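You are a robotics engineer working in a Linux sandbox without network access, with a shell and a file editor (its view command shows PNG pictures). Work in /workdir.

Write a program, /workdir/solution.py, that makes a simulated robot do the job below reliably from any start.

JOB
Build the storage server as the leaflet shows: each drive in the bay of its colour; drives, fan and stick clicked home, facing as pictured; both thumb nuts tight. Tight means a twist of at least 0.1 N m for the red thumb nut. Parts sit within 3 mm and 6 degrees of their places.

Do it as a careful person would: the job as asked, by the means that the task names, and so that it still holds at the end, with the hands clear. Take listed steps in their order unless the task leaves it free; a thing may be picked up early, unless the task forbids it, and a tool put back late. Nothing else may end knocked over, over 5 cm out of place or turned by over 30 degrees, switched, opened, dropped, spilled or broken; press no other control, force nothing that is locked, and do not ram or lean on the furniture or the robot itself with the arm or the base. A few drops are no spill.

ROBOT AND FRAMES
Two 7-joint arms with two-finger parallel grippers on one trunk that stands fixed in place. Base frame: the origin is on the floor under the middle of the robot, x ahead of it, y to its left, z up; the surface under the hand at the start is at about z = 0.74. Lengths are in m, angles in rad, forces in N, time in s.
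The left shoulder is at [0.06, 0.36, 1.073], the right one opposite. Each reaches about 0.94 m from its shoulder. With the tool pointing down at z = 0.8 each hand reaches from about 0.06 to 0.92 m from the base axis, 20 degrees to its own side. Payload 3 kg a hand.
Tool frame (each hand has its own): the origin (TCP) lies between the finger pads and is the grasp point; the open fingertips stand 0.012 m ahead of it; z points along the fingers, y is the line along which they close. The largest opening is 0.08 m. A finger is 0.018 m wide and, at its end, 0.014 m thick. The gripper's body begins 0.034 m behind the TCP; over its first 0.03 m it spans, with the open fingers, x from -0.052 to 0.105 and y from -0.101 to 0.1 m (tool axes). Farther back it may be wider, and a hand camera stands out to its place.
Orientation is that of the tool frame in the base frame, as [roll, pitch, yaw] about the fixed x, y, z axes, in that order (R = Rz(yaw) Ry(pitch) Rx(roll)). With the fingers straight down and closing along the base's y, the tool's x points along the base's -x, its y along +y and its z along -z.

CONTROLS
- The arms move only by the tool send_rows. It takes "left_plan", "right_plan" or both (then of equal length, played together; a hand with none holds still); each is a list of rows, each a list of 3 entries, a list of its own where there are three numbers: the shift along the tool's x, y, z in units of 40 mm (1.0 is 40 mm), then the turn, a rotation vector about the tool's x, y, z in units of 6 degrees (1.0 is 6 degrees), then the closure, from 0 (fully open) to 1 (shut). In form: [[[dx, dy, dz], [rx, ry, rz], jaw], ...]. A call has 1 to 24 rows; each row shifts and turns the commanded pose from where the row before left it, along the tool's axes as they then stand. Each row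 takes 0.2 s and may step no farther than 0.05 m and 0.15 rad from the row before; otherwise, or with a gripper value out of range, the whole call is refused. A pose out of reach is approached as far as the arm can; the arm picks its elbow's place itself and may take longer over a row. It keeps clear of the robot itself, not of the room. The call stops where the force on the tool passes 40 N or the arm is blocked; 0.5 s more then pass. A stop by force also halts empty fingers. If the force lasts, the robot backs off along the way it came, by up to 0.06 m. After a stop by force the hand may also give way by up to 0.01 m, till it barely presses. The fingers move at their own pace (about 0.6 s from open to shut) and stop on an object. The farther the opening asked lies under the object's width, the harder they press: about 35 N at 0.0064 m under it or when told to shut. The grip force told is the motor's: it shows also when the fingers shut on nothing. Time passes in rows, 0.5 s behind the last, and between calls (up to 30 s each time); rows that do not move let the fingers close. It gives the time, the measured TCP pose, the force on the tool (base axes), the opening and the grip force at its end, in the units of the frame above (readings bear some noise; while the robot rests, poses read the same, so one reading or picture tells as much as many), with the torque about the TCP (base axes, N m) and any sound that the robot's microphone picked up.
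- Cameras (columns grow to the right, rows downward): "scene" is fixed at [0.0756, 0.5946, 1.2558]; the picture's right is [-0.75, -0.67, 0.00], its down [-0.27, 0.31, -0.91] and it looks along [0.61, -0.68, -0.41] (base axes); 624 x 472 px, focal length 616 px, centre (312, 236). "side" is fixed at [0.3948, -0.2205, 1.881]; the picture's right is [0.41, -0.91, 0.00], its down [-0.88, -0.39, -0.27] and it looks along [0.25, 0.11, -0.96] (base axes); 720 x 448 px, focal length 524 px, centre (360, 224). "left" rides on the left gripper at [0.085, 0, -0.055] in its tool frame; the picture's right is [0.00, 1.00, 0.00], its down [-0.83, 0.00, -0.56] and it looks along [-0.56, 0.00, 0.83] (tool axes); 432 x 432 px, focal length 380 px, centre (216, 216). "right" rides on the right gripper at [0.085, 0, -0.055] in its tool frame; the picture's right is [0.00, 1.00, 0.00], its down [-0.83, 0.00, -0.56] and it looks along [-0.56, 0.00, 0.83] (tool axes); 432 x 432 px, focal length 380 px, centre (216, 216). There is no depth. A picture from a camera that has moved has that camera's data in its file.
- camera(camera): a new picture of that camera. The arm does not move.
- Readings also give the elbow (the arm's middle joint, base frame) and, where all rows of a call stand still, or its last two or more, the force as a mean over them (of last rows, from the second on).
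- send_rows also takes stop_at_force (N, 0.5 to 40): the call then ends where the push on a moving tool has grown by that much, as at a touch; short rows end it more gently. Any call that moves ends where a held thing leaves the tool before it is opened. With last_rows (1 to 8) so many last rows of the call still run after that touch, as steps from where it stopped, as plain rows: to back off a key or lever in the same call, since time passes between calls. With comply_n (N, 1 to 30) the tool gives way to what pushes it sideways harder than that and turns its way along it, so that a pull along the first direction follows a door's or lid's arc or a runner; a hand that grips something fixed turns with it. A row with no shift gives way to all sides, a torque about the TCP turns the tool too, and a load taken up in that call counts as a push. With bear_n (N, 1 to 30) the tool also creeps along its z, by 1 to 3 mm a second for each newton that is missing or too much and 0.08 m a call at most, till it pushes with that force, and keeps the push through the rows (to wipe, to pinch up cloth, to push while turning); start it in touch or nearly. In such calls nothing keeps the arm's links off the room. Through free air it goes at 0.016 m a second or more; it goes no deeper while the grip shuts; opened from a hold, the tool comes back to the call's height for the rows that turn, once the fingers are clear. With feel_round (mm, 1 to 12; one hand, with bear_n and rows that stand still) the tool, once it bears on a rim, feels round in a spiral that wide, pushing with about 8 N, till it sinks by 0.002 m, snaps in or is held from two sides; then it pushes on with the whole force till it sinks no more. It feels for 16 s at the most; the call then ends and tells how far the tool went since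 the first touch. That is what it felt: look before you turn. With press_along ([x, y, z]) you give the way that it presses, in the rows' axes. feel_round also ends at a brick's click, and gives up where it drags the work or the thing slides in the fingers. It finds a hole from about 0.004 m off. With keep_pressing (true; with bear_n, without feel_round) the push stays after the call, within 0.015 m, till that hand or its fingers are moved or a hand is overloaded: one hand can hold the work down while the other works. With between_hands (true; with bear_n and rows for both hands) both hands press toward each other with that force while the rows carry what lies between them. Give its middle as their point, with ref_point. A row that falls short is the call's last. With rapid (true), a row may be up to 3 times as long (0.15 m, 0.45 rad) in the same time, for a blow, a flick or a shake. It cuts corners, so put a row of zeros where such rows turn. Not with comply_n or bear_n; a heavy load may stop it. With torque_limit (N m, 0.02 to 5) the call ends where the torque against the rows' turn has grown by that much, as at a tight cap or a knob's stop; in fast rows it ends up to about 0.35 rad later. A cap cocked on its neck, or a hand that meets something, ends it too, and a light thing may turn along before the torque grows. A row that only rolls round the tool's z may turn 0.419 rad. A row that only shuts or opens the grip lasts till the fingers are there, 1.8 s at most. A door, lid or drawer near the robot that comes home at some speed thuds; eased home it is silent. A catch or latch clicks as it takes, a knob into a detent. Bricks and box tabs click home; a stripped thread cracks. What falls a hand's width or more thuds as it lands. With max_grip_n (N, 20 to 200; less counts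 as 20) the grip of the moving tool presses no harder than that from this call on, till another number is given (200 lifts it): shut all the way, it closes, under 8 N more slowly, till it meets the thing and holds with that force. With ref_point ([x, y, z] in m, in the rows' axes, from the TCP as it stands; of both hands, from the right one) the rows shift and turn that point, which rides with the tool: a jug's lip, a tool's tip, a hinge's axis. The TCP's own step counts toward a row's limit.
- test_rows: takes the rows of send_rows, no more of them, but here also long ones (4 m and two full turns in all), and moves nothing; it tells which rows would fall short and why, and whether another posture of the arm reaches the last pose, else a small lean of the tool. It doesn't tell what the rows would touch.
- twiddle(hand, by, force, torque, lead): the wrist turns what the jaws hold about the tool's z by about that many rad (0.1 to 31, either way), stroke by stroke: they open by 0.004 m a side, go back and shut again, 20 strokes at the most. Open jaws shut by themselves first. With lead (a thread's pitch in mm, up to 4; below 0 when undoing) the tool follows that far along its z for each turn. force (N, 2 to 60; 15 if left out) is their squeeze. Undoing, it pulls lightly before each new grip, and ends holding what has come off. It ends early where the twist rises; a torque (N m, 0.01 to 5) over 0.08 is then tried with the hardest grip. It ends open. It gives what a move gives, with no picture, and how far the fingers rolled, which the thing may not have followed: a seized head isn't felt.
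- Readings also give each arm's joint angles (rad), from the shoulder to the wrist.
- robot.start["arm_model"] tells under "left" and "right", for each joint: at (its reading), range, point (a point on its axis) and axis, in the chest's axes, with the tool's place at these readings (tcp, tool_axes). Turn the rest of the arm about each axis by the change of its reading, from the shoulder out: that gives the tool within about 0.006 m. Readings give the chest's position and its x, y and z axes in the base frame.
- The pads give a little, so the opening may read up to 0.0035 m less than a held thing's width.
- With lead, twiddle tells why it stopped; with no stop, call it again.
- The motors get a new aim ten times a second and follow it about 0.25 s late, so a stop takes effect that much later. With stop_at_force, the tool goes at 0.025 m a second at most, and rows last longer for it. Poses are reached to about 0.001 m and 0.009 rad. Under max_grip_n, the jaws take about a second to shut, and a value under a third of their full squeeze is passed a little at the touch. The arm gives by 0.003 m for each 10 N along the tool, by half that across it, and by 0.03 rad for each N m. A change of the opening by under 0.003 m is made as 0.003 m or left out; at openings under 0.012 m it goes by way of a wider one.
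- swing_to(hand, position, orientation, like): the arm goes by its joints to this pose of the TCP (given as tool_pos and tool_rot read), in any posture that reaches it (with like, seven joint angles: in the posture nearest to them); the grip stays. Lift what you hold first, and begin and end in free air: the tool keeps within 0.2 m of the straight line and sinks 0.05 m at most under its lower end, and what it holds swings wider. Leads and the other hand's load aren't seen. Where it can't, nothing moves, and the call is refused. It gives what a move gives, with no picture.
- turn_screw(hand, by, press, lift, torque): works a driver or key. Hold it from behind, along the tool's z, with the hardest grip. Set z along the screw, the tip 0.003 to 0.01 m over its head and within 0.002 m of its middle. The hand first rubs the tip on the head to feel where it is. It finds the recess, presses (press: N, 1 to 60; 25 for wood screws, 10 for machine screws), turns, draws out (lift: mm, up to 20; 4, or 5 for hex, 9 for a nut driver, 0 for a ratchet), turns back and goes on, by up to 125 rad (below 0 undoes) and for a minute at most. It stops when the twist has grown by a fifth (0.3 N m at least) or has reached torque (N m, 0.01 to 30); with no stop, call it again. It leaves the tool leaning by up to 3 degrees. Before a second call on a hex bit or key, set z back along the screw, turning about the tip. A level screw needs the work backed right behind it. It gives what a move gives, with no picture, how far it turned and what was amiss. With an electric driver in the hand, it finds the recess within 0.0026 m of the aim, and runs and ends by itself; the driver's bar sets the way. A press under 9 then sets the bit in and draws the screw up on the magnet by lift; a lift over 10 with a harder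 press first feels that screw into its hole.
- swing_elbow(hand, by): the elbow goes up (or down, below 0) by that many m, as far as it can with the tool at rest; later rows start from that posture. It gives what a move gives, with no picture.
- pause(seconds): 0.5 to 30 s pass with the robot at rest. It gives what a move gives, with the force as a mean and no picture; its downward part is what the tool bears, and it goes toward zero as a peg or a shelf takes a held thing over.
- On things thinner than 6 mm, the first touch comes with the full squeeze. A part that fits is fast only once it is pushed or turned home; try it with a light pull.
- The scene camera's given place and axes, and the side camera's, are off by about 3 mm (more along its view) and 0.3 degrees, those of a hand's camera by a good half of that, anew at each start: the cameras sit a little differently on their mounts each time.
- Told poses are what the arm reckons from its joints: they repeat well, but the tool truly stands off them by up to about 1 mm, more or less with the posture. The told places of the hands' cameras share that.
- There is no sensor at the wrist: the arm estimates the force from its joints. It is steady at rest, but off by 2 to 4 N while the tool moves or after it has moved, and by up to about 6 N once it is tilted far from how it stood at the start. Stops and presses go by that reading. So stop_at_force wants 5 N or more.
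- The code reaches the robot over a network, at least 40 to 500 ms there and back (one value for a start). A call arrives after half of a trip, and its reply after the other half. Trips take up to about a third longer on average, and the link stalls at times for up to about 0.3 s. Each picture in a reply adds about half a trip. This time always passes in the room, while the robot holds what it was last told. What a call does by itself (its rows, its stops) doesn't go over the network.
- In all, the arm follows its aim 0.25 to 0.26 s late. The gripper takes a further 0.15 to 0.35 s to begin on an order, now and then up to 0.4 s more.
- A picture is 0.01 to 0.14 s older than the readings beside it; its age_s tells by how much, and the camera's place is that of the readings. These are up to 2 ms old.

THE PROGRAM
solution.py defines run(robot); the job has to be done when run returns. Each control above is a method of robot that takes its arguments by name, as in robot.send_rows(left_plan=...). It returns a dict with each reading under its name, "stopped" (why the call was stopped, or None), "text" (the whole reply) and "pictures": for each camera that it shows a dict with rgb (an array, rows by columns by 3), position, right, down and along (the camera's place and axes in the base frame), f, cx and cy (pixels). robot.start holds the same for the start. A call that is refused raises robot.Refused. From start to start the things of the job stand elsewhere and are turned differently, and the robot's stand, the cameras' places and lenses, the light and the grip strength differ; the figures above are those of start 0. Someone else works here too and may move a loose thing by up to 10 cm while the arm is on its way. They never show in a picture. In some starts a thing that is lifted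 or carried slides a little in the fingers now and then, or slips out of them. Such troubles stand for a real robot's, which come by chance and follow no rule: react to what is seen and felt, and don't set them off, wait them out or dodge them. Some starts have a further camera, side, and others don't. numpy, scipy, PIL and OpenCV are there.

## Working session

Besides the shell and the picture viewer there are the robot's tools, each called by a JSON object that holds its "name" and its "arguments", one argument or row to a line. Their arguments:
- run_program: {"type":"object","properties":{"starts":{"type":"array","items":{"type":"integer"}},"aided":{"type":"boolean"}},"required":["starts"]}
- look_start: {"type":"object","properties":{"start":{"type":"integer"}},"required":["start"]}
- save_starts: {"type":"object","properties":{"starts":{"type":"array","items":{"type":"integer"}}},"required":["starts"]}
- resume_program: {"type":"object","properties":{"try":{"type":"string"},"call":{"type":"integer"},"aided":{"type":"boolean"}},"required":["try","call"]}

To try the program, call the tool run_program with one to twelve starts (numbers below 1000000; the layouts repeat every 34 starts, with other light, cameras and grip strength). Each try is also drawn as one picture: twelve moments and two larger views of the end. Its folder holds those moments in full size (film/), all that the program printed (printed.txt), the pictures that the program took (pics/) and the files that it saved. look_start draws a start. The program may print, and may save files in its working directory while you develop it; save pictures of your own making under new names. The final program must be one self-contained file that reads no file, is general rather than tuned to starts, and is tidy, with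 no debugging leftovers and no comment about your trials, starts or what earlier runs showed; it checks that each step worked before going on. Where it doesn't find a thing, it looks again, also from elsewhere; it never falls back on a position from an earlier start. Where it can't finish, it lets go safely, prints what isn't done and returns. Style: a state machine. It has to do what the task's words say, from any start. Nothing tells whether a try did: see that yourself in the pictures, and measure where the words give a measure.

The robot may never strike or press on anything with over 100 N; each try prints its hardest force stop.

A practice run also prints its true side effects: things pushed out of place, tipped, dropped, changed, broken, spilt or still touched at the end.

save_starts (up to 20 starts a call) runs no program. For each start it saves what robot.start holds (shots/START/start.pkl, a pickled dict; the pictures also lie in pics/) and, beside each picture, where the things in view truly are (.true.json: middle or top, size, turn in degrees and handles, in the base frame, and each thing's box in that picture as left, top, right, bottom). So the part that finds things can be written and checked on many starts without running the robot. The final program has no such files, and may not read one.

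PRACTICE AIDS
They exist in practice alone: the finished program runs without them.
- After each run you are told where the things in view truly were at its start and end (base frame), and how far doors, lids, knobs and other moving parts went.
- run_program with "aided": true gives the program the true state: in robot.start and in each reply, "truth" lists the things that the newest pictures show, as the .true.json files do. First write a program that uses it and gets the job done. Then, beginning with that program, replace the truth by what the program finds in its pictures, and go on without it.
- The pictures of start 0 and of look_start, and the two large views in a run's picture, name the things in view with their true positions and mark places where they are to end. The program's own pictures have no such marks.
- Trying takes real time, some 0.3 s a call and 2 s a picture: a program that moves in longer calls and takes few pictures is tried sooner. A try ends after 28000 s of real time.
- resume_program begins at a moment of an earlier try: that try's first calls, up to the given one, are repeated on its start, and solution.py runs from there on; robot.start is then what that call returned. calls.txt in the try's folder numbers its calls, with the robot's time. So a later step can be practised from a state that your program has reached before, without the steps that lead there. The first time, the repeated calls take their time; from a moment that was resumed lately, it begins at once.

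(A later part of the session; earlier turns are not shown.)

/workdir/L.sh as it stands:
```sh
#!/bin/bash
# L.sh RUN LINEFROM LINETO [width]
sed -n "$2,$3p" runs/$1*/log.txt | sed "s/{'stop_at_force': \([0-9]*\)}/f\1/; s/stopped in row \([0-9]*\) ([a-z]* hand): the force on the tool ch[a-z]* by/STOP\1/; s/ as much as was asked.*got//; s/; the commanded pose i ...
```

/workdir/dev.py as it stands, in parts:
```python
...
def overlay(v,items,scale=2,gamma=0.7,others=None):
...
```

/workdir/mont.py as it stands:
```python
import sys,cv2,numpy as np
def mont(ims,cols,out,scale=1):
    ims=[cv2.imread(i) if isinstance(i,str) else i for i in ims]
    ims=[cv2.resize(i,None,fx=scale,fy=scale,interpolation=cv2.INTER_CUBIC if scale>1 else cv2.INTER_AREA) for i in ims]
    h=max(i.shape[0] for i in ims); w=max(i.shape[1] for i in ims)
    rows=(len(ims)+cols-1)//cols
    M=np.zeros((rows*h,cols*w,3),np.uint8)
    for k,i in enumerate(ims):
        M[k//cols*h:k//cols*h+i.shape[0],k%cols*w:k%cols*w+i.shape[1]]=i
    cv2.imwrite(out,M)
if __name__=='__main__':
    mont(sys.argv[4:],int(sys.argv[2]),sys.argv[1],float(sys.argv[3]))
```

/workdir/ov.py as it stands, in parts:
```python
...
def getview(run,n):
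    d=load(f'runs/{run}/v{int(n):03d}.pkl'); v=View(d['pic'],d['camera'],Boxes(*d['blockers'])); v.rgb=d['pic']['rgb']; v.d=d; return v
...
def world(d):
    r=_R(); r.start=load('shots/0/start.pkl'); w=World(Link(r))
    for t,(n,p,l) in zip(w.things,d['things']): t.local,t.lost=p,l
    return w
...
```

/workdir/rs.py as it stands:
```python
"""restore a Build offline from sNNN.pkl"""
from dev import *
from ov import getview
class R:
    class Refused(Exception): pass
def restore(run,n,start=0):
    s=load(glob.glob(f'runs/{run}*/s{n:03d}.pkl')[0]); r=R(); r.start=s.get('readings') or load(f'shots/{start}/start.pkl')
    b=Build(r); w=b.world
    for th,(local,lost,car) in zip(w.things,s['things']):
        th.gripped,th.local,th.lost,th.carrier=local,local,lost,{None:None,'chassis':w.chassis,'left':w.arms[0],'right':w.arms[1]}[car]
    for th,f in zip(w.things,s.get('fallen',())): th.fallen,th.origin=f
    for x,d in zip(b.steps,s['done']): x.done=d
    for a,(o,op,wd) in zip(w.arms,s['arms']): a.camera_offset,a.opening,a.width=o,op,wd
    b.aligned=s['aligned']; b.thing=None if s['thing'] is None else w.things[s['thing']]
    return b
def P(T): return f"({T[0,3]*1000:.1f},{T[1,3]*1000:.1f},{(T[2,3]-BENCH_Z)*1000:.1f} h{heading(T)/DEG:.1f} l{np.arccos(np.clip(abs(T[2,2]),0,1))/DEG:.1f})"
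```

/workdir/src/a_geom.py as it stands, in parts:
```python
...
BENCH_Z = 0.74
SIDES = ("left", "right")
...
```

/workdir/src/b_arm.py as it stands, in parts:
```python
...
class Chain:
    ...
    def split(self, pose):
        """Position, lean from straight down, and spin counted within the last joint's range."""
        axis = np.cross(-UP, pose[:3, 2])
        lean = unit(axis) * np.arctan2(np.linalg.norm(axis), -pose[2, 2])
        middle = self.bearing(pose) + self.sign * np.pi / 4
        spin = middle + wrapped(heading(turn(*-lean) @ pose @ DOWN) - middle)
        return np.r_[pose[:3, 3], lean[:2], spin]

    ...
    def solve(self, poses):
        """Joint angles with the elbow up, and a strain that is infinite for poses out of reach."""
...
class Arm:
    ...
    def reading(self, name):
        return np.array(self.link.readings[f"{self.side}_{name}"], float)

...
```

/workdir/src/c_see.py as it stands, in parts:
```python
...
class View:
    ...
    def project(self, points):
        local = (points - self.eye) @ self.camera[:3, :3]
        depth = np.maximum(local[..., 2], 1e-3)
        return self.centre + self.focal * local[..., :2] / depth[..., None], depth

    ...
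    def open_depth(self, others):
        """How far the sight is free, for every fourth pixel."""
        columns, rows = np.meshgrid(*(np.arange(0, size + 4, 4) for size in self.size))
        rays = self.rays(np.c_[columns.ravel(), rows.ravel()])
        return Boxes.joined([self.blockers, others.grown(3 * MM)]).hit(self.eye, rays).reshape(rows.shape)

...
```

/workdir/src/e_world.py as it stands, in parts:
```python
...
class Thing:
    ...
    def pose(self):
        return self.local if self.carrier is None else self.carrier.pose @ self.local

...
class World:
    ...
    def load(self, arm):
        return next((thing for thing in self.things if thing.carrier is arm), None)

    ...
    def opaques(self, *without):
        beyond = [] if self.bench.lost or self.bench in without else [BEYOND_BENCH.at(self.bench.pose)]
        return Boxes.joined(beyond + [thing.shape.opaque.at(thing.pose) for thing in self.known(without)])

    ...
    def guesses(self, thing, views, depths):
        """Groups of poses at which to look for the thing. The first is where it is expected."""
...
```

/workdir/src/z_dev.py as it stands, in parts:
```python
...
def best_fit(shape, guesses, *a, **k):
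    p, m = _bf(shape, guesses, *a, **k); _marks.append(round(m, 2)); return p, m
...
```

```bash
cd /workdir && cat src/c_see.py
```

```text
# ---------------------------------------------------------------- seeing

HUES = {"red": (0, 11), "orange": (24, 11), "yellow": (48, 13), "green": (138, 35), "blue": (214, 22), "purple": (264, 22)}
COLOURS = (*HUES, "dark", "grey", "light", "beige", "any")
RANDOM = np.random.default_rng(0)


def soft(value):
    return 0.5 + 0.5 * np.tanh(value)


def sample(image, pixels):
    """The image's values at these pixel places, of any leading shape."""
    flat = np.float32(pixels).reshape(-1, 2)
    grid = np.resize(flat, (len(flat) // 1024 + 1, 1024, 2))
    values = cv2.remap(image, grid, None, cv2.INTER_LINEAR, borderMode=cv2.BORDER_REPLICATE)
    return values.reshape(-1, *image.shape[2:])[:len(flat)].reshape(*pixels.shape[:-1], *image.shape[2:])


def camera_pose(picture):
    axes = np.transpose([picture["right"], picture["down"], picture["along"]])
    return frame(picture["position"], Rotation.from_matrix(axes).as_matrix())


class View:
    """A picture with its camera, its colour maps, its gradients and what blocks its sight."""

    def __init__(self, picture, camera, blockers):
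        self.camera, self.focal = camera, picture["f"]
        self.centre = np.array([picture["cx"], picture["cy"]]) - 0.5
        self.blockers = blockers
        rgb = cv2.GaussianBlur(np.float32(picture["rgb"]), (0, 0), 0.7) + 4
        self.size = np.array(rgb.shape[1::-1])
        plain = rgb[(np.ptp(rgb, axis=2) < 0.3 * rgb.max(2)) & (rgb.max(2) >= np.percentile(rgb.max(2), 35))]
        if len(plain):
            rgb /= np.median(plain / plain.mean(1, keepdims=True), axis=0) * np.median(plain)
        self.colours = self.colour_maps(rgb)
        self.root = np.sqrt(rgb)
        self.slopes = [cv2.Scharr(self.root, -1, *order, scale=1 / 32) for order in ((1, 0), (0, 1))]

    @property
    def eye(self):
        return self.camera[:3, 3]

    @staticmethod
    def colour_maps(rgb):
        hue, saturation, value = cv2.split(cv2.cvtColor(rgb, cv2.COLOR_RGB2HSV))
        vivid = soft((saturation - 0.33) / 0.07) * soft((value - 0.22) / 0.06)
        maps = [vivid * soft((width - np.abs((hue - middle + 180) % 360 - 180)) / 4) for middle, width in HUES.values()]
        dark, grey = soft((0.6 - value) / 0.12), soft((0.76 - value) / 0.06)
        red, green, blue = cv2.split(cv2.GaussianBlur(rgb, (0, 0), 1.0))
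        warm, light = soft(((red + green) / (2 * blue) - 1.045) / 0.035), (1 - vivid) * (1 - dark)
        return np.dstack([*maps, (1 - vivid) * dark, (1 - vivid) * grey, light, light * warm, np.ones_like(dark)])

    def project(self, points):
        local = (points - self.eye) @ self.camera[:3, :3]
        depth = np.maximum(local[..., 2], 1e-3)
        return self.centre + self.focal * local[..., :2] / depth[..., None], depth

    def rays(self, pixels):
        return np.c_[(pixels - self.centre) / self.focal, np.ones(len(pixels))] @ self.camera[:3, :3].T

    def frames(self, pixels, margin=3):
        return ((pixels > margin) & (pixels < self.size - 1 - margin)).all(-1)

    def colour_at(self, pixels, colours):
        column, row = np.moveaxis(np.clip(np.rint(pixels), 0, self.size - 1).astype(int), -1, 0)
        return self.colours[row, column, colours]

    def open_depth(self, others):
        """How far the sight is free, for every fourth pixel."""
        columns, rows = np.meshgrid(*(np.arange(0, size + 4, 4) for size in self.size))
        rays = self.rays(np.c_[columns.ravel(), rows.ravel()])
        return Boxes.joined([self.blockers, others.grown(3 * MM)]).hit(self.eye, rays).reshape(rows.shape)

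    def reaches(self, pixels, depth, free):
        """Which places lie in the picture, within its free depth."""
        column, row = np.moveaxis(np.rint(np.clip(pixels, 0, self.size) / 4).astype(int), -1, 0)
        return self.frames(pixels) & (free[row, column] > depth - 2 * MM)

    def shows(self, points, normals, blockers):
        """Which surface points lie in the picture, face the camera and are not hidden."""
        shown = self.frames(self.project(points)[0]) & ((unit(self.eye - points) * normals).sum(1) > 0.06)
        shown[shown] = Boxes.joined([self.blockers, blockers]).hit(self.eye, points[shown] - self.eye) > 1
        return shown


class Shape:
    """A thing's model in its own frame, built from parts given in mm."""

    def __init__(self, colour="any", lean=0.15 * DEG):
        self.colour, self.lean = colour, lean
        self.solid, self.opaque = Boxes(), Boxes()
        self.edges, self.spots = np.zeros((0, 11)), np.zeros((0, 7))

    def middle(self, pose):
        """A level frame in the middle of the thing."""
        corners = self.solid.corners().reshape(-1, 3)
        return frame(place(pose, (corners.min(0) + corners.max(0)) / 2))

    def doubt(self, distance, askew=False):
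        """The spread for a thing at rest whose place is known to about this distance."""
        size, lean = np.linalg.norm(self.solid.corners()[..., :2], axis=2).max(), 7 * DEG if askew else self.lean
        return [distance, distance, min(0.02 * size, 1.2 * MM) + lean * size, lean, lean, min(distance / size, 0.2)]

    def upper_spots(self, pose):
        """A choice of the coloured spots that do not face down in this pose, in the base frame."""
        spots = np.c_[place(pose, self.spots[:, :3]), self.spots[:, 3:6] @ pose[:3, :3].T, self.spots[:, 6]]
        spots = spots[(spots[:, 5] > -0.1) & (self.opaque.distance(self.spots[:, :3]) > 0)]
        kinds = [spots[spots[:, 6] == kind] for kind in np.unique(spots[:, 6])]
        return np.concatenate([kind[np.argsort(np.arange(len(kind)) * 0.618 % 1 - 0.6 * kind[:, 5])[:30]]
                               for kind in kinds if len(kinds) == 1 or COLOURS[int(kind[0, 6])] != "any"])

    def add_edges(self, points, tangents, normal, colour, girth=0.0):
        """Edge points whose colour lies to the left of the tangent, seen from outside."""
        ways = [np.broadcast_to(way, points.shape) for way in (tangents, normal)]
        rest = np.tile([COLOURS.index(colour), girth * MM], (len(points), 1))
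        self.edges = np.r_[self.edges, np.hstack([points * MM, *ways, rest])]

    def add_spots(self, points, normal, colour):
        self.spots = np.r_[self.spots, np.c_[points * MM, np.tile([*normal, COLOURS.index(colour)], (len(points), 1))]]

    def line(self, start, end, normal, colour, girth=0.0, trim=0.5):
        way = np.subtract(end, start, dtype=float)
        length = np.linalg.norm(way)
        if length > 2 * trim + 2:
            count = int(1.3 * np.sqrt(length)) + 1
            along = trim + (np.arange(count) + 0.5) / count * (length - 2 * trim)
            self.add_edges(start + along[:, None] * way / length, way / length, normal, colour, girth)

    def quad(self, corners, normal, colour, trim=0.5):
        corners = np.array(corners, float)
        if np.cross(corners[1] - corners[0], corners[3] - corners[0]) @ normal < 0:
            corners = corners[::-1]
        for start, end in zip(corners, np.roll(corners, -1, 0)):
            self.line(start, end, normal, colour, trim=trim)
        a, b = corners[1] - corners[0], corners[3] - corners[0]
        counts = [int(np.sqrt(np.linalg.norm(side)) / 1.8) + 1 for side in (a, b)]
        self.add_spots(np.array([corners[0] + (i + 0.5) / counts[0] * a + (j + 0.5) / counts[1] * b
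                                 for i, j in np.ndindex(*counts)]), normal, colour)

    def face(self, spans, axis, sign, colour, trim=0.5):
        """The face of the box with these spans that looks along an axis."""
        u, v = (axis + 1) % 3, (axis + 2) % 3
        corners = np.full((4, 3), float(spans[axis][int(sign > 0)]))
        corners[:, u], corners[:, v] = np.take(spans[u], [0, 1, 1, 0]), np.take(spans[v], [0, 0, 1, 1])
        self.quad(corners, sign * np.eye(3)[axis], colour, trim)

    def block(self, spans, inset=0.0):
        """Room that the thing takes; less the inset, it also hides what lies behind."""
        self.solid = Boxes.joined([self.solid, Boxes.spanning(spans)])
        if inset is not None:
            self.opaque = Boxes.joined([self.opaque, Boxes.spanning(spans).grown(-(0.1 + np.array(inset)) * MM)])

    def box(self, x, y, z, colour, trim=0.5, bevel=0.0, clear=False):
        self.block((x, y, z), None if clear else bevel * 0.7)
        outer = np.array([x, y, z], float)
        inner = outer + [bevel, -bevel]
        for axis, sign in itertools.product(range(3), (-1, 1)):
            self.face(np.where(np.arange(3)[:, None] == axis, outer, inner), axis, sign, colour, trim)
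        for axis, signs in itertools.product(range(3) if bevel else (), itertools.product((-1, 1), repeat=2)):
            a, b = (sign * np.eye(3)[(axis + k) % 3] for k, sign in zip((1, 2), signs))
            middle, half = inner.mean(1), np.ptp(inner, axis=1) / 2
            ends = [middle + (a + b + sign * np.eye(3)[axis]) * half for sign in (-1, 1)]
            self.quad([ends[0] + bevel * a, ends[1] + bevel * a, ends[1] + bevel * b, ends[0] + bevel * b], unit(a + b), colour)

    def pocket(self, x, y, half, z, wall, colour, mouth):
        """A walled slot round the place x, y."""
        self.box((x - half[0], x + half[0]), (y - half[1], y + half[1]), z, colour)
        self.face([(x - half[0] + wall, x + half[0] - wall), (y - half[1] + wall, y + half[1] - wall), z], 2, 1, mouth)

    def disc(self, centre, radius, colour, axis=2, sign=1, rim=False):
        normal, u = sign * np.eye(3)[axis], np.eye(3)[(axis + 1) % 3]
        angles = np.linspace(0, 2 * np.pi, 4 * int(1.6 * np.sqrt(radius)) + 4, endpoint=False)[:, None]
        outward = np.cos(angles) * u + np.sin(angles) * np.cross(normal, u)
        self.add_edges(centre + radius * outward, np.cross(normal, outward), normal, colour)
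        self.add_spots(centre + 0.55 * radius * outward[::2], normal, colour)
        if rim:
            self.add_edges(centre + radius * outward, np.cross(outward, normal), outward, colour)

    def cylinder(self, x, y, z, radius, colour):
        self.block(((x - radius, x + radius), (y - radius, y + radius), z), (0.32 * radius, 0.32 * radius, 0))
        for sign in (-1, 1):
            self.disc((x, y, z[sign > 0]), radius, colour, sign=sign, rim=sign < 0)
            self.line((x, y, z[sign > 0]), (x, y, z[sign < 0]), (0, 0, 0), colour, girth=radius)


def edge_evidence(shape, pose, view, others, about, spread):
    """For each edge point in sight: how it moves across itself with the pose, and the picture's edges near it."""
    edges = shape.edges
    points, tangents, normals = place(pose, edges[:, :3]), edges[:, 3:6] @ pose[:3, :3].T, edges[:, 6:9] @ pose[:3, :3].T
    to_eye = unit(view.eye - points)
    normals = np.where(edges[:, 10:] > 0, to_eye, normals)
    points = points + edges[:, 10:] * unit(np.cross(tangents, to_eye))
    shown = view.shows(points, normals, Boxes.joined([others, shape.opaque.at(pose)]))
    shown &= np.linalg.norm(np.cross(tangents, to_eye), axis=1) > 0.15
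    points, tangents, colours = points[shown], tangents[shown], edges[shown, 9].astype(int)
    pixels, depth = view.project(points)
    along = unit(view.project(points + MM * tangents)[0] - pixels)
    outward = np.c_[-along[:, 1], along[:, 0]]
    gradient = np.c_[view.focal * outward, -(outward * (pixels - view.centre)).sum(1)] / depth[:, None]
    gradient = gradient @ view.camera[:3, :3].T @ about[:3, :3]
    moves = np.c_[gradient, np.cross(place(inverse(about), points), gradient)] * spread
    reach = int(np.clip(2.5 * np.linalg.norm(moves, axis=1).max(initial=0), 5, 60))
    offsets = np.arange(-reach, reach + 0.1, 0.5)
    line = pixels[:, None] + offsets[:, None] * outward[:, None]
    du, dv = (sum(sample(slope, line + side * along[:, None]) for side in (-1.5, 0, 1.5)) / 3 for slope in view.slopes)
    across = np.linalg.norm(du * outward[:, None, :1] + dv * outward[:, None, 1:], axis=2)
    aslant = np.linalg.norm(du * along[:, None, :1] + dv * along[:, None, 1:], axis=2)
    before, here, after = across[:, :-2], across[:, 1:-1], across[:, 2:]
    clear = np.maximum(here - 1.5 * aslant[:, 1:-1], 0) ** 2
    inside = view.colour_at(line[:, 1:-1] - 1.8 * outward[:, None], colours[:, None])
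    weights = clear / (clear + 0.02 ** 2) * (0.2 + 0.8 * inside) * (here > before) * (here >= after) * view.frames(line[:, 1:-1], 1)
    places = offsets[1:-1] + 0.25 * np.clip((after - before) / (2 * here - before - after + 1e-9), -1, 1)
    best = np.argsort(-weights * np.exp(-(offsets[1:-1] / reach) ** 2), axis=1)[:, :6]
    return moves, np.take_along_axis(places, best, 1), np.take_along_axis(weights, best, 1)


def anneal(score, width, rounds, count):
    """The best of ever narrower random trials of six unit-spread numbers."""
    elite = np.zeros((1, 6))
    for _ in range(rounds):
        trials = np.r_[elite, elite[RANDOM.integers(len(elite), size=count)] + width * RANDOM.normal(size=(count, 6))]
        elite = trials[np.argsort(-score(trials, width))[:count // 16]]
        width *= 0.62
    return elite[0]


def fit(shape, pose, views, others, about, spread):
    """Lays the model's edges on those in the pictures. The pose may err by spread in the frame about.

    Returns the pose and the share of the edges that were found."""
    spread, total = np.array(spread), np.zeros(6)
    result, share = pose, 0.0
    for width, rounds in ((1.0, 7), (0.25, 4), (0.05, 0)):
        evidence = [edge_evidence(shape, result, view, others, about, spread) for view in views]
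        moves, places, weights = (np.float32(np.concatenate(part)) for part in zip(*evidence))
        if len(moves) < 8:
            return pose, 0.0
        lever = np.linalg.norm(moves, axis=1)
        firmness = 0.004 * len(moves)

        def score(trials, width):
            misses = (np.float32(trials) @ moves.T)[:, None] - places.T
            blur = np.maximum(0.4 * width * lever, 0.9)
            return (weights.T / (1 + (misses / blur) ** 2)).max(1).sum(1) - firmness * ((total + trials) ** 2).sum(1)

        step = anneal(score, width, rounds, 400)
        for _ in range(8):
            misses = places - (moves @ step)[:, None]
            pull = weights * np.exp(-misses ** 2 / 1.6)
            pull *= pull / (pull.sum(1, keepdims=True) + 1e-9)
            step += np.linalg.solve((moves.T * pull.sum(1)) @ moves + firmness * np.eye(6),
                                    moves.T @ (pull * misses).sum(1) - firmness * (total + step))
        share = float((weights * np.exp(-misses ** 2 / 3)).max(1).mean())
        total += step
        result = about @ twist(total * spread) @ inverse(about) @ pose
    return result, share


def colour_match(spots, turns, places, views, depths, expected=False):
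    """How well the pictures bear out a thing's colours, for many poses given by their turns and places.

    Unless the thing is expected there, a colour that is out of sight counts against it."""
    points = spots[:, :3] @ turns.transpose(0, 2, 1) + places[:, None]
    normals = spots[:, 3:6] @ turns.transpose(0, 2, 1)
    colours = spots[:, 6].astype(int)
    agree, seen = np.zeros((2, *points.shape[:2]))
    for view, free in zip(views, depths):
        pixels, depth = view.project(points)
        weight = np.clip(3 * (unit(view.eye - points) * normals).sum(2), 0, 1) * view.reaches(pixels, depth, free)
        agree += weight * view.colour_at(pixels, colours)
        seen += weight
    kinds = colours[:, None] == np.unique(colours)
    in_sight = np.minimum(seen, 1) @ kinds / kinds.sum(0)
    borne, trust = (agree @ kinds) / (seen @ kinds + 1e-6), in_sight / (in_sight + 0.15) + 1e-6
    if expected:
        return np.exp(np.average(np.log(0.05 + borne), 1, trust)) * trust.max(1)
    return np.exp(np.log(0.05 + borne * trust).mean(1))


def colour_guesses(shape, rest, views, taken, depths):
    """Poses, lying in the way rest, that put the thing's colours where the pictures show them."""
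    spots, level = shape.upper_spots(rest), lowest(shape.solid.at(rest)) + 5 * MM
    colour = COLOURS.index(shape.colour)
    anchors = spots[spots[:, 6] == colour]
    anchors = anchors[anchors[:, 5] >= anchors[:, 5].max() - 0.5]

    def match(trials):
        turns = Rotation.from_rotvec(trials[:, 2:] * UP).as_matrix()
        free = taken.distance(np.c_[trials[:, :2], np.full(len(trials), level)]) > 0
        return colour_match(spots, turns, np.c_[trials[:, :2], np.zeros(len(trials))], views, depths) * (1 + free)

    seeds = [np.array([[0.7, 0, 0]])]
    for view, free in zip(views, depths):
        pixels = np.argwhere(view.colours[..., colour] > 0.7)[:, ::-1]
        if len(pixels):
            pixels = pixels[RANDOM.integers(len(pixels), size=4000)]
            rays, anchor = view.rays(pixels), anchors[RANDOM.integers(len(anchors), size=len(pixels))]
            depth = (anchor[:, 2] - view.eye[2]) / rays[:, 2]
            yaw = RANDOM.uniform(-np.pi, np.pi, len(pixels))
            offset = (anchor[:, 0] + 1j * anchor[:, 1]) * np.exp(1j * yaw)
            trials = np.c_[view.eye[:2] + depth[:, None] * rays[:, :2] - np.c_[offset.real, offset.imag], yaw]
            seeds.append(trials[(depth > 0) & view.reaches(pixels, depth, free)][:1200])
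    seeds = np.concatenate(seeds)
    seeds = seeds[np.argsort(-match(seeds))]
    size = np.linalg.norm(spots[:, :2], axis=1).max()
    scale = np.array([0.12 * size + 2 * MM] * 2 + [0.5])
    guesses = []
    while len(seeds) and len(guesses) < 4:
        seed = seeds[0]
        best = seed + scale * anneal(lambda trials, _: match(seed + scale * trials[:, :3]), 1.0, 7, 200)[:3]
        guesses.append(shift(*best[:2]) @ turn(z=best[2]) @ rest)
        seeds = seeds[np.linalg.norm(seeds[:, :2] - seed[:2], axis=1) > 0.6 * size + 5 * MM]
    return guesses


def outline_guesses(shape, yaws, views, depths):
    """Poses that put the thing's lowest edges on straight lines of the bench top as seen from above."""
    cell = 2.5 * MM
    grid = np.stack(np.meshgrid(np.arange(0.35, 1.2, cell), np.arange(-0.85, 0.7, cell), [BENCH_Z + 2 * MM], indexing="ij"), -1)[:, :, 0]
    lines, seen = 0j, 1e-3
    for view, free in zip(views, depths):
        pixels, depth = view.project(grid)
        above = sample(view.root, pixels)
        slope = cv2.Scharr(above, -1, 0, 1, scale=1 / 32) + 1j * cv2.Scharr(above, -1, 1, 0, scale=1 / 32)
        shown = cv2.erode(np.uint8(view.reaches(pixels, depth, free)), np.ones((5, 5)))
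        lines, seen = lines + shown * (slope ** 2).sum(2) / ((np.abs(slope) ** 2).sum(2) + 0.01 ** 2), seen + shown
    lines = lines / seen
    edges = shape.edges[(np.abs(shape.edges[:, 2]) < 5 * MM) & (np.abs(shape.edges[:, 5]) < 0.1)]
    points, tangents = edges[:, 0] + 1j * edges[:, 1], edges[:, 3] + 1j * edges[:, 4]
    reach = int(np.abs(points).max() / cell) + 1
    scores = []
    for yaw in yaws:
        cells = np.rint(points * np.exp(1j * yaw) / cell) + reach * (1 + 1j)
        pattern = np.zeros((2 * reach + 1,) * 2, complex)
        np.add.at(pattern, (cells.real.astype(int), cells.imag.astype(int)), -(tangents * np.exp(1j * yaw)) ** 2)
        scores.append(sum(cv2.filter2D(np.float32(part(lines)), -1, np.float32(part(pattern)), borderType=cv2.BORDER_CONSTANT)
                          for part in (np.real, np.imag)))
    best, which = np.max(scores, 0), np.argmax(scores, 0)
    peaks = np.argwhere(best == cv2.dilate(best, np.ones((15, 15))))
    peaks = sorted(map(tuple, peaks), key=lambda peak: -best[peak])[:5]
    return [shift(*grid[peak][:2], BENCH_Z) @ turn(z=yaws[which[peak]]) for peak in peaks]


def best_fit(shape, guesses, views, others, depths, expected, fallen):
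    """Fits the likeliest guesses. Returns the best pose and its mark from 0 to 1."""
    def likeness(pose):
        return colour_match(shape.upper_spots(pose), np.eye(3)[None], np.zeros((1, 3)), views, depths, expected)[0]

    ranked = sorted(((likeness(pose), pose) for pose in guesses), key=lambda guess: -guess[0])
    results = [(None, 0.0)]
    for (value, guess), askew in itertools.product(ranked[:5], {False, fallen}):
        if value > 0.8 * ranked[0][0]:
            pose, share = fit(shape, guess, views, others, shape.middle(guess), shape.doubt(5 * MM, askew))
            results.append((pose, float(np.sqrt(likeness(pose) * share)) - 0.05 * askew))
    return max(results, key=lambda result: result[1])
```

```bash
cd /workdir && cat ov.py; grep -n "picture\|locate thumb" runs/035_start73/log.txt | sed -n 30,52p | cut -c1-130
```

```text
"""ov.py RUN N[,N..] name [scale] : overlay of the believed pose after that picture"""
from dev import *
def getview(run,n):
    d=load(f'runs/{run}/v{int(n):03d}.pkl'); v=View(d['pic'],d['camera'],Boxes(*d['blockers'])); v.rgb=d['pic']['rgb']; v.d=d; return v
class _R:
    class Refused(Exception): pass
def world(d):
    r=_R(); r.start=load('shots/0/start.pkl'); w=World(Link(r))
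    for t,(n,p,l) in zip(w.things,d['things']): t.local,t.lost=p,l
    return w
if __name__=='__main__':
    ims=[]
    for n in sys.argv[2].split(','):
        v=getview(sys.argv[1],n); w=world(v.d)
        names=sys.argv[3].split(',') if len(sys.argv)>3 else []
        items=[(t.shape,t.pose) for t in w.things if not t.lost and any(k in t.name for k in names)]
        ims.append(overlay(v,items,float(sys.argv[4]) if len(sys.argv)>4 else 2))
    mont(ims,min(len(ims),int(sys.argv[5]) if len(sys.argv)>5 else 2),"tmp/a.png")
127:   #74 picture left
132:   #79 picture right
134:   #81 picture right
135:      locate thumb nut True [0.0, 0.68] (882.8,-79.6,0.0 h-90.0 l0.0) d[ 0.8  3.  -0. ][ 0. -0.  0.] 0.3s
143:   #87 picture right
144:      locate thumb nut False [0.62, 0.62, 0.23, 0.57] (882.8,-79.6,0.0 h-90.0 l0.0) d[0. 0. 0.][0. 0. 0.] 0.3s
151:   #92 picture left
153:   #94 picture left
158:   #99 picture right
160:   #101 picture right
161:      locate thumb nut True [0.0, 0.69] (879.4,-78.4,0.0 h-90.0 l0.0) d[-1.2 -3.4  0. ][ 0. -0.  0.] 0.3s
166:   #103 picture right
167:      locate thumb nut True [0.68] (879.6,-79.0,0.0 h-90.0 l0.0) d[ 0.7  0.2 -0. ][-0. -0.  0.] 0.0s
169:   #105 picture right
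170:      locate thumb nut False [0.56, 0.56, 0.44, 0.52] (879.6,-79.0,0.0 h-90.0 l0.0) d[0. 0. 0.][0. 0. 0.] 0.4s
178:   #111 picture left
180:   #113 picture left
185:   #118 picture right
187:   #120 picture right
188:      locate thumb nut True [0.0, 0.71] (879.2,-78.3,0.0 h-90.0 l0.0) d[-0.7 -0.4 -0. ][ 0.  0. -0.] 0.4s
193:   #122 picture right
194:      locate thumb nut True [0.68] (879.7,-78.8,0.0 h-90.0 l0.0) d[ 0.4  0.5 -0. ][-0.  0.  0.] 0.0s
196:   #124 picture right
```

```bash
cd /workdir && cat > nutv.py <<'EOF'
"""nutv.py RUN N,N.. x y z : crops round a point, with the marks of each rest"""
from rs import *
from ov import world
import dev
run=sys.argv[1]; p=np.array(list(map(float,sys.argv[3:6])))/1000+[0,0,BENCH_Z]; ims=[]
for n in sys.argv[2].split(','):
    v=getview(run,n); w=world(v.d); px=v.project(p)[0]; nut=min(w.nuts,key=lambda t:np.linalg.norm(t.pose[:3,3]-p))
    others=w.opaques(nut); depths=[v.open_depth(others)]; nut.fallen=len(sys.argv)>6; nut.origin=nut.pose; res=[]
    for rank,g in enumerate(w.guesses(nut,[v],depths)):
        res.append(best_fit(nut.shape,g,[v],others,depths,rank==0,nut.fallen))
    print(n,[f"{m:.2f}{P(q) if q is not None and m>0.4 else ''}" for q,m in res])
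    def crop(im,s): 
        im=cv2.copyMakeBorder(im,400,400,400,400,0); c=(px*s).astype(int)+400; r=int(min(max(0.022*v.focal/v.project(p)[1],18),55)*s); return cv2.resize(im[c[1]-r:c[1]+r,c[0]-r:c[0]+r],(220,220))
    ims.append(crop(overlay(v,[],6,1.0),6))
    for q,m in sorted(res,key=lambda r:-r[1])[:3]: ims.append(crop(overlay(v,[(nut.shape,q)] if q is not None else [],6),6))
mont(ims,8 if len(ims)>8 else 4,'tmp/a.png')
EOF
python nutv.py 035_start73 101,103,105,87 880 -79 8
```

```text
101 ['0.00', '0.00', '0.00', '0.00']
103 ['0.68(879.6,-78.9,-0.0 h-114.8 l0.0)', '0.69(879.4,-79.3,-0.0 h153.5 l0.0)', '0.35', '0.62(880.0,-78.3,13.2 h-143.9 l0.0)']
105 ['0.56(879.6,-78.2,-0.2 h-103.2 l0.0)', '0.56(879.5,-78.1,-0.2 h-71.9 l0.0)', '0.44(865.5,-91.0,8.7 h55.9 l90.0)', '0.51(879.6,-77.9,13.0 h-132.7 l0.0)']
87 ['0.62(880.6,-78.9,0.0 h-90.0 l0.0)', '0.62(879.8,-78.8,0.1 h-44.7 l0.0)', '0.21', '0.58(881.0,-78.6,13.2 h162.2 l0.0)']
```

View /workdir/tmp/a.png

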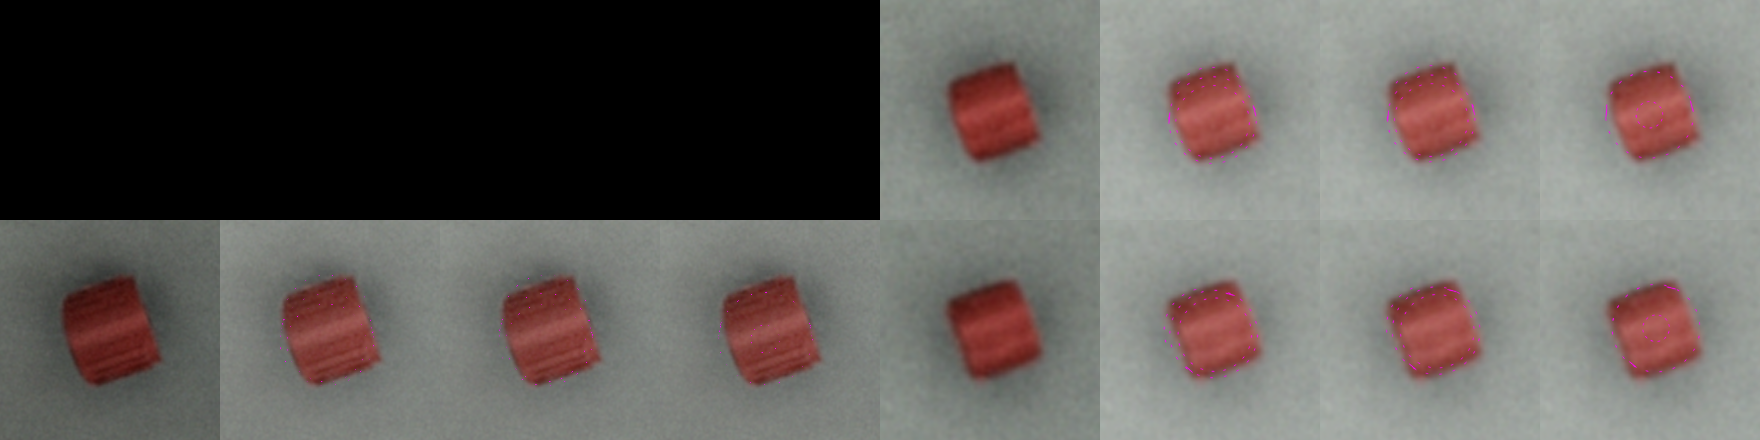

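```bash
cd /workdir && n=$(grep -n "TROUBLE" runs/035_start83/log.txt | head -1 | cut -d: -f1); ./L.sh 035_start83 $((n-14)) $((n+16)) 330; echo; n=$(grep -n "TROUBLE" runs/035_start108/log.txt | head -1 | cut -d: -f1); ./L.sh 035_start108 $((n-18)) $((n+9)) 330
```

```text
 plan boot stick seat left cost1.38 tool(711.8,205.7,39.2 h-8.1 l33.9) goal(533.7,-209.9,27.7 h-91.3 l0.4) 
PICK boot stick
 #355 t1251 l 8 p[709.9 206.5 190.2] F[0. -1.8 -1.8] gap37.9/0 
 locate boot stick True [0.63] (712.1,205.5,4.2 h-90.3 l2.4) d[1.1 -0.2 0. ][1.3 -0.9 6.8]
 #357 t1257 l 16 f10 p[710. 204.7 78.4] F[1.3 -1. -0.1] gap37.9/0 
 locate boot stick True [0.63] (711.3,204.9,4.1 h-89.7 l0.9) d[0.6 -0.8 -0.1][-1.5 -0.5 0.6]
 #359 t1260 l 6 f10 p[709.7 205.4 39.5] F[1.5 -0.7 0. ] gap37.9/0 
 #360 t1262 l 2 p[709.8 205.4 39.2] F[0.6 -1.9 -1.2] gap18.0/18 
 #361 t1264 l 8 f25 p[710.3 205.7 51.2] F[1. -0.7 -1.3] gap18.0/19 
CARRY boot stick
 #362 t1269 l 24 p[532.1 -1.2 71.1] F[2.4 0.2 -2. ] gap18.0/19 
 #363 t1271 l 15 p[531.6 -110. 71.9] F[0.5 -1.8 -0.4] gap18.0/19 left hand out of reach, approached as far as the arm can: row 8 (row 8: joint 1, 2 at its end (1 is at the shoulder); short by 0.009 m and 0.0 rad)
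TROUBLE the left hand did not get through: out of reach
RECOVER boot stick
 #364 t1274 l 12 p[531.6 -110.6 210.1] F[1.5 -0.5 -0.5] gap18.0/20 
CHOOSE 
 plan boot stick seat left cost0.00 tool(531.6,-110.6,210.1 h-1.7 l33.0) goal(533.7,-209.9,27.7 h-91.3 l0.4) 
CARRY boot stick
 #365 t1276 l 5 p[531.7 -111.8 209.7] F[0.4 0. -0.4] gap18.0/19 left hand out of reach, approached as far as the arm can: row 2 (row 2: joint 1 at its end (1 is at the shoulder); short by 0.024 m and 0.0 rad)
TROUBLE the left hand did not arrive: out of reach
RECOVER boot stick
CHOOSE 
 plan boot stick seat left cost0.00 tool(531.7,-111.8,209.7 h-1.8 l33.0) goal(533.7,-209.9,27.7 h-91.3 l0.4) 
CARRY boot stick
 #366 t1277 l 5 p[532.1 -111.8 210.8] F[1.1 -0.5 -1.1] gap18.0/19 left hand out of reach, approached as far as the arm can: row 2 (row 2: joint 1 at its end (1 is at the shoulder); short by 0.025 m and 0.0 rad)
TROUBLE the left hand did not arrive: out of reach
RECOVER boot stick
CHOOSE 
 plan boot stick seat left cost0.00 tool(532.1,-111.8,210.8 h-1.8 l33.0) goal(533.7,-209.9,27.7 h-91.3 l0.4) 

 locate lid True [0.3, 0.72] (843.9,-397.1,0.8 h-25.1 l0.3) d[68.3 -54.6 0.7][-0.1 0.3 0.1]
 #261 t798 r 12 p[805.5 -319.1 186.7] F[-1. 1.3 0.4] gap35.5/0 
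CHOOSE 
 plan lid seat right cost0.76 tool(844.0,-397.1,22.8 h-25.1 l14.7) goal(624.6,17.6,133.7 h-88.0 l0.3) 
PICK lid
 #262 t801 r 4 p[844.3 -396.5 189.3] F[-0.3 0.3 0.6] gap35.5/0 
 locate lid True [0.83] (844.4,-397.5,0.7 h-25.1 l0.3) d[0.6 -0.1 -0.1][0. -0. -0.]
 #264 t808 r 13 f10 p[844.9 -397.2 62.8] F[-1.1 1.6 -0.2] gap35.5/0 
 locate lid True [0.79] (843.3,-397.2,0.5 h-25.1 l0.2) d[-1.2 -0.2 -0.3][-0.1 -0.1 -0. ]
 #266 t811 r 6 f10 p[843.2 -397.3 22.3] F[-1.7 0.7 0.1] gap35.5/0 
 #267 t813 r 2 p[843.1 -397.3 22. ] F[-1.4 0.4 0.1] gap16.0/34 
 #268 t815 r 8 f25 p[842.5 -396.9 34.2] F[-1.8 1.6 -3. ] gap16.0/34 
CARRY lid
 #269 t819 r 14 p[843.3 -397.6 196.5] F[-2.2 0.7 -1.6] gap16.0/33 
 #270 t823 r 17 p[642.3 -15.3 198.6] F[-0.7 1.3 -3.7] gap16.0/34 right hand out of reach, approached as far as the arm can: row 16 (row 16: joint 1 at its end (1 is at the shoulder); short by 0.009 m and 0.017 rad)
TROUBLE the right hand did not arrive: out of reach
RECOVER lid
CHOOSE 
 plan lid seat right cost0.00 tool(642.3,-15.3,198.6 h-82.6 l13.8) goal(624.6,17.6,133.7 h-88.0 l0.3) 
CARRY lid
 #271 t825 r 3 p[642.6 -15.6 199.6] F[-1.7 1.2 -3.6] gap16.0/33 right hand out of reach, approached as far as the arm can: row 2 (row 2: joint 1 at its end (1 is at the shoulder); short by 0.019 m and 0.035 rad)
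TROUBLE the right hand did not arrive: out of reach
RECOVER lid
CHOOSE 
 plan lid seat right cost0.00 tool(642.6,-15.6,199.6 h-83.1 l13.8) goal(624.6,17.6,133.7 h-88.0 l0.3) 
```

```bash
cd /workdir && cat > t46.py <<'EOF'
from rs import *
for run,ns,i in (('035_start83',[354,364,365],0),('035_start108',[261,270,271],1)):
    for n in ns:
        try: b=restore(run,n)
        except Exception as e: print(n,'none'); continue
        a=b.world.arms[i]; print(run,n,P(a.pose),a.reading('joint angles'),a.chain.solve([a.pose])[0][0], a.reading('elbow'))
    print(a.chain.low,a.chain.high)
import glob,os
for d in sorted(glob.glob('runs/035*')):
    js=[[load(f)['readings'][s+'_joint angles'] for s in SIDES] for f in sorted(glob.glob(d+'/s*.pkl'))]
    js=np.array(js); print(d[5:], 'L j3',js[:,0,2].min().round(1),js[:,0,2].max().round(1),'R j3',js[:,1,2].min().round(1),js[:,1,2].max().round(1),'j1',js[:,:,0].max(0).round(1))
EOF
python t46.py; grep -h "joints allow" runs/035_start83/calls.txt | head -3 | cut -c1-400; ls runs/035_start83 | grep -v pkl
```

```text
035_start83 354 (616.0,-9.7,187.3 h1.0 l0.6) [ 2.76 -1.13 -1.8   1.66 -1.14  1.32 -1.96] [ 0.59  0.51  0.    1.74  0.    0.89 -2.54] [0.36 0.4  1.19]
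035_start83 364 (531.6,-110.6,210.1 h-1.7 l33.0) [ 2.85 -1.4  -1.54  1.95 -1.98  1.58 -1.5 ] [ 0.97  0.38 -0.16  1.99 -0.8   0.49 -1.67] [0.38 0.37 1.13]
035_start83 365 (531.7,-111.8,209.7 h-1.8 l33.0) [ 2.86 -1.37 -1.56  1.95 -1.95  1.55 -1.49] [ 0.97  0.38 -0.16  1.99 -0.8   0.49 -1.68] [0.38 0.37 1.14]
[-2.78 -1.65 -2.78  0.75 -2.78 -0.5  -3.57] [2.78 1.65 2.78 2.96 2.78 3.04 2.  ]
035_start108 261 (805.5,-319.1,186.7 h-25.1 l0.2) [ 2.54 -1.13 -2.02  1.23 -0.99  1.34 -2.24] [ 0.05  0.77  0.    1.29  0.    1.08 -2.65] [ 0.35 -0.47  1.18]
035_start108 270 (642.3,-15.3,198.6 h-82.6 l13.8) [ 2.85 -1.38 -1.57  1.47 -1.5   1.8  -0.53] [ 0.62  0.59 -0.04  1.56 -0.21  1.12 -1.01] [ 0.38 -0.37  1.13]
035_start108 271 (642.6,-15.6,199.6 h-83.1 l13.8) [ 2.85 -1.39 -1.56  1.46 -1.51  1.82 -0.53] [ 0.62  0.59 -0.04  1.55 -0.21  1.12 -1.  ] [ 0.38 -0.37  1.13]
[-2.78 -1.65 -2.78  0.75 -2.78 -0.5  -3.57] [2.78 1.65 2.78 2.96 2.78 3.04 2.  ]
035_start107 L j3 -0.2 2.3 R j3 -1.7 0.3 j1 [0.1 2.8]
035_start108 L j3 -0.0 2.4 R j3 -2.0 -0.3 j1 [0.1 2.9]
035_start110 L j3 -0.4 0.9 R j3 -2.5 0.4 j1 [1.  2.9]
035_start129 L j3 -0.3 1.5 R j3 -0.9 0.8 j1 [0.6 0.7]
035_start73 L j3 -1.0 -0.2 R j3 -1.0 0.5 j1 [1.1 1.1]
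035_start83 L j3 -1.8 -0.0 R j3 -0.5 0.7 j1 [2.9 0.6]
035_start84 L j3 -0.1 0.4 R j3 -0.7 0.0 j1 [0.7 1. ]
035_start88 L j3 -0.1 0.9 R j3 -0.5 0.7 j1 [0.6 0.8]
035_start89 L j3 -0.3 0.5 R j3 -0.5 0.2 j1 [0.4 0.4]
035_start90 L j3 -1.0 -0.0 R j3 -0.5 2.3 j1 [1.6 0.6]
035_start91 L j3 -0.3 0.3 R j3 -0.6 1.2 j1 [0.5 0.6]
035_start93 L j3 -0.2 2.2 R j3 -1.0 2.3 j1 [0.5 0.9]
calls.txt
film
film.png
log.txt
pics
printed.txt
solution.py
```

```bash
cd /workdir && cat > t46.py <<'EOF'
from rs import *
import glob,os
for d,s in (('runs/035_start83','left'),('runs/035_start108','right'),('runs/035_start108','left')):
    last=None
    for f in sorted(glob.glob(d+'/s*.pkl')):
        r=load(f)['readings']; j=np.array(r[s+'_joint angles'])
        if last is None or abs(j-last).max()>0.02: print(f[-8:-4],np.array(r[s+'_tool_pos']),j[:5])
        last=j
    print()
EOF
python t46.py | head -48
```

```text
s013 [0.45 0.5  1.12] [-0.14 -0.45 -0.18  2.4  -0.08]
s054 [0.6  0.01 1.05] [ 0.41  0.3  -0.04  1.83  0.97]
s062 [0.72 0.3  0.92] [ 0.39  0.53 -0.33  1.74  0.21]
s077 [0.53 0.27 0.93] [ 0.98 -0.04 -0.85  2.62 -0.75]
s090 [0.45 0.5  1.12] [ 0.31 -0.53 -0.56  2.38 -0.29]
s155 [0.45 0.5  1.12] [ 0.36 -0.56 -0.61  2.39 -0.33]
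s178 [0.45 0.5  1.12] [ 0.48 -0.61 -0.7   2.38 -0.4 ]
s201 [0.45 0.5  1.12] [ 0.57 -0.64 -0.77  2.37 -0.45]
s220 [0.45 0.5  1.12] [ 0.63 -0.68 -0.81  2.37 -0.49]
s261 [0.45 0.5  1.12] [ 0.72 -0.73 -0.87  2.36 -0.56]
s304 [ 0.56 -0.13  0.92] [ 1.26  0.72 -0.62  1.55  0.45]
s321 [0.45 0.5  1.12] [ 0.74 -0.76 -0.88  2.36 -0.57]
s354 [ 0.62 -0.01  0.93] [ 2.76 -1.13 -1.8   1.66 -1.14]
s364 [ 0.53 -0.11  0.95] [ 2.85 -1.4  -1.54  1.95 -1.98]
s365 [ 0.53 -0.11  0.95] [ 2.86 -1.37 -1.56  1.95 -1.95]
s381 [0.71 0.21 0.93] [ 2.17 -1.25 -1.7   2.02 -1.89]

s013 [ 0.58 -0.41  1.2 ] [ 0.53 -0.54 -0.59  2.44 -0.88]
s019 [ 0.69 -0.12  0.93] [ 0.66  0.55 -0.34  1.71  0.22]
s036 [ 0.45 -0.5   1.12] [ 0.32 -0.53 -0.58  2.39 -0.3 ]
s151 [ 0.6  -0.01  1.05] [ 0.71  0.34 -0.38  1.81  1.04]
s159 [ 0.79 -0.15  0.92] [ 0.62  0.9  -0.54  1.19  0.45]
s184 [ 0.63 -0.07  0.91] [ 0.81  0.49 -0.36  1.86  0.23]
s208 [ 0.45 -0.5   1.12] [ 0.37 -0.56 -0.61  2.39 -0.33]
s231 [ 0.45 -0.5   1.12] [ 0.5  -0.59 -0.72  2.37 -0.4 ]
s254 [ 0.45 -0.5   1.12] [ 0.66 -0.7  -0.83  2.37 -0.51]
s261 [ 0.81 -0.32  0.93] [ 2.54 -1.13 -2.02  1.23 -0.99]
s270 [ 0.64 -0.02  0.94] [ 2.85 -1.38 -1.57  1.47 -1.5 ]
s287 [ 0.84 -0.4   0.92] [ 2.37 -1.33 -1.77  1.27 -1.48]

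s013 [0.45 0.5  1.12] [-0.31 -0.45 -0.03  2.4  -0.01]
s036 [0.54 0.42 0.93] [-0.84 -0.04  0.72  2.63 -0.02]
s046 [ 0.63 -0.    0.93] [ 0.06  0.61  0.61  1.69 -0.41]
s060 [0.82 0.2  0.93] [-0.35  0.92  0.78  1.38 -0.76]
s077 [ 0.63 -0.03  0.92] [ 0.04  0.72  0.68  1.62 -0.51]
s095 [0.63 0.   0.92] [-0.03  0.66  0.7   1.71 -0.5 ]
s112 [0.62 0.03 0.92] [-0.14  0.63  0.75  1.79 -0.5 ]
s130 [0.62 0.07 0.92] [-0.22  0.58  0.77  1.87 -0.5 ]
s151 [0.45 0.5  1.12] [-2.46  0.71  2.3   2.36 -0.52]
s208 [0.62 0.1  0.93] [-2.   -0.51  2.38  1.93  0.45]
s231 [0.68 0.02 0.92] [-2.09 -0.78  2.43  1.51  0.55]
s254 [0.57 0.02 0.92] [-1.77 -0.56  2.29  1.92  0.53]
s261 [0.45 0.5  1.12] [-2.39  0.76  2.25  2.36 -0.58]
```

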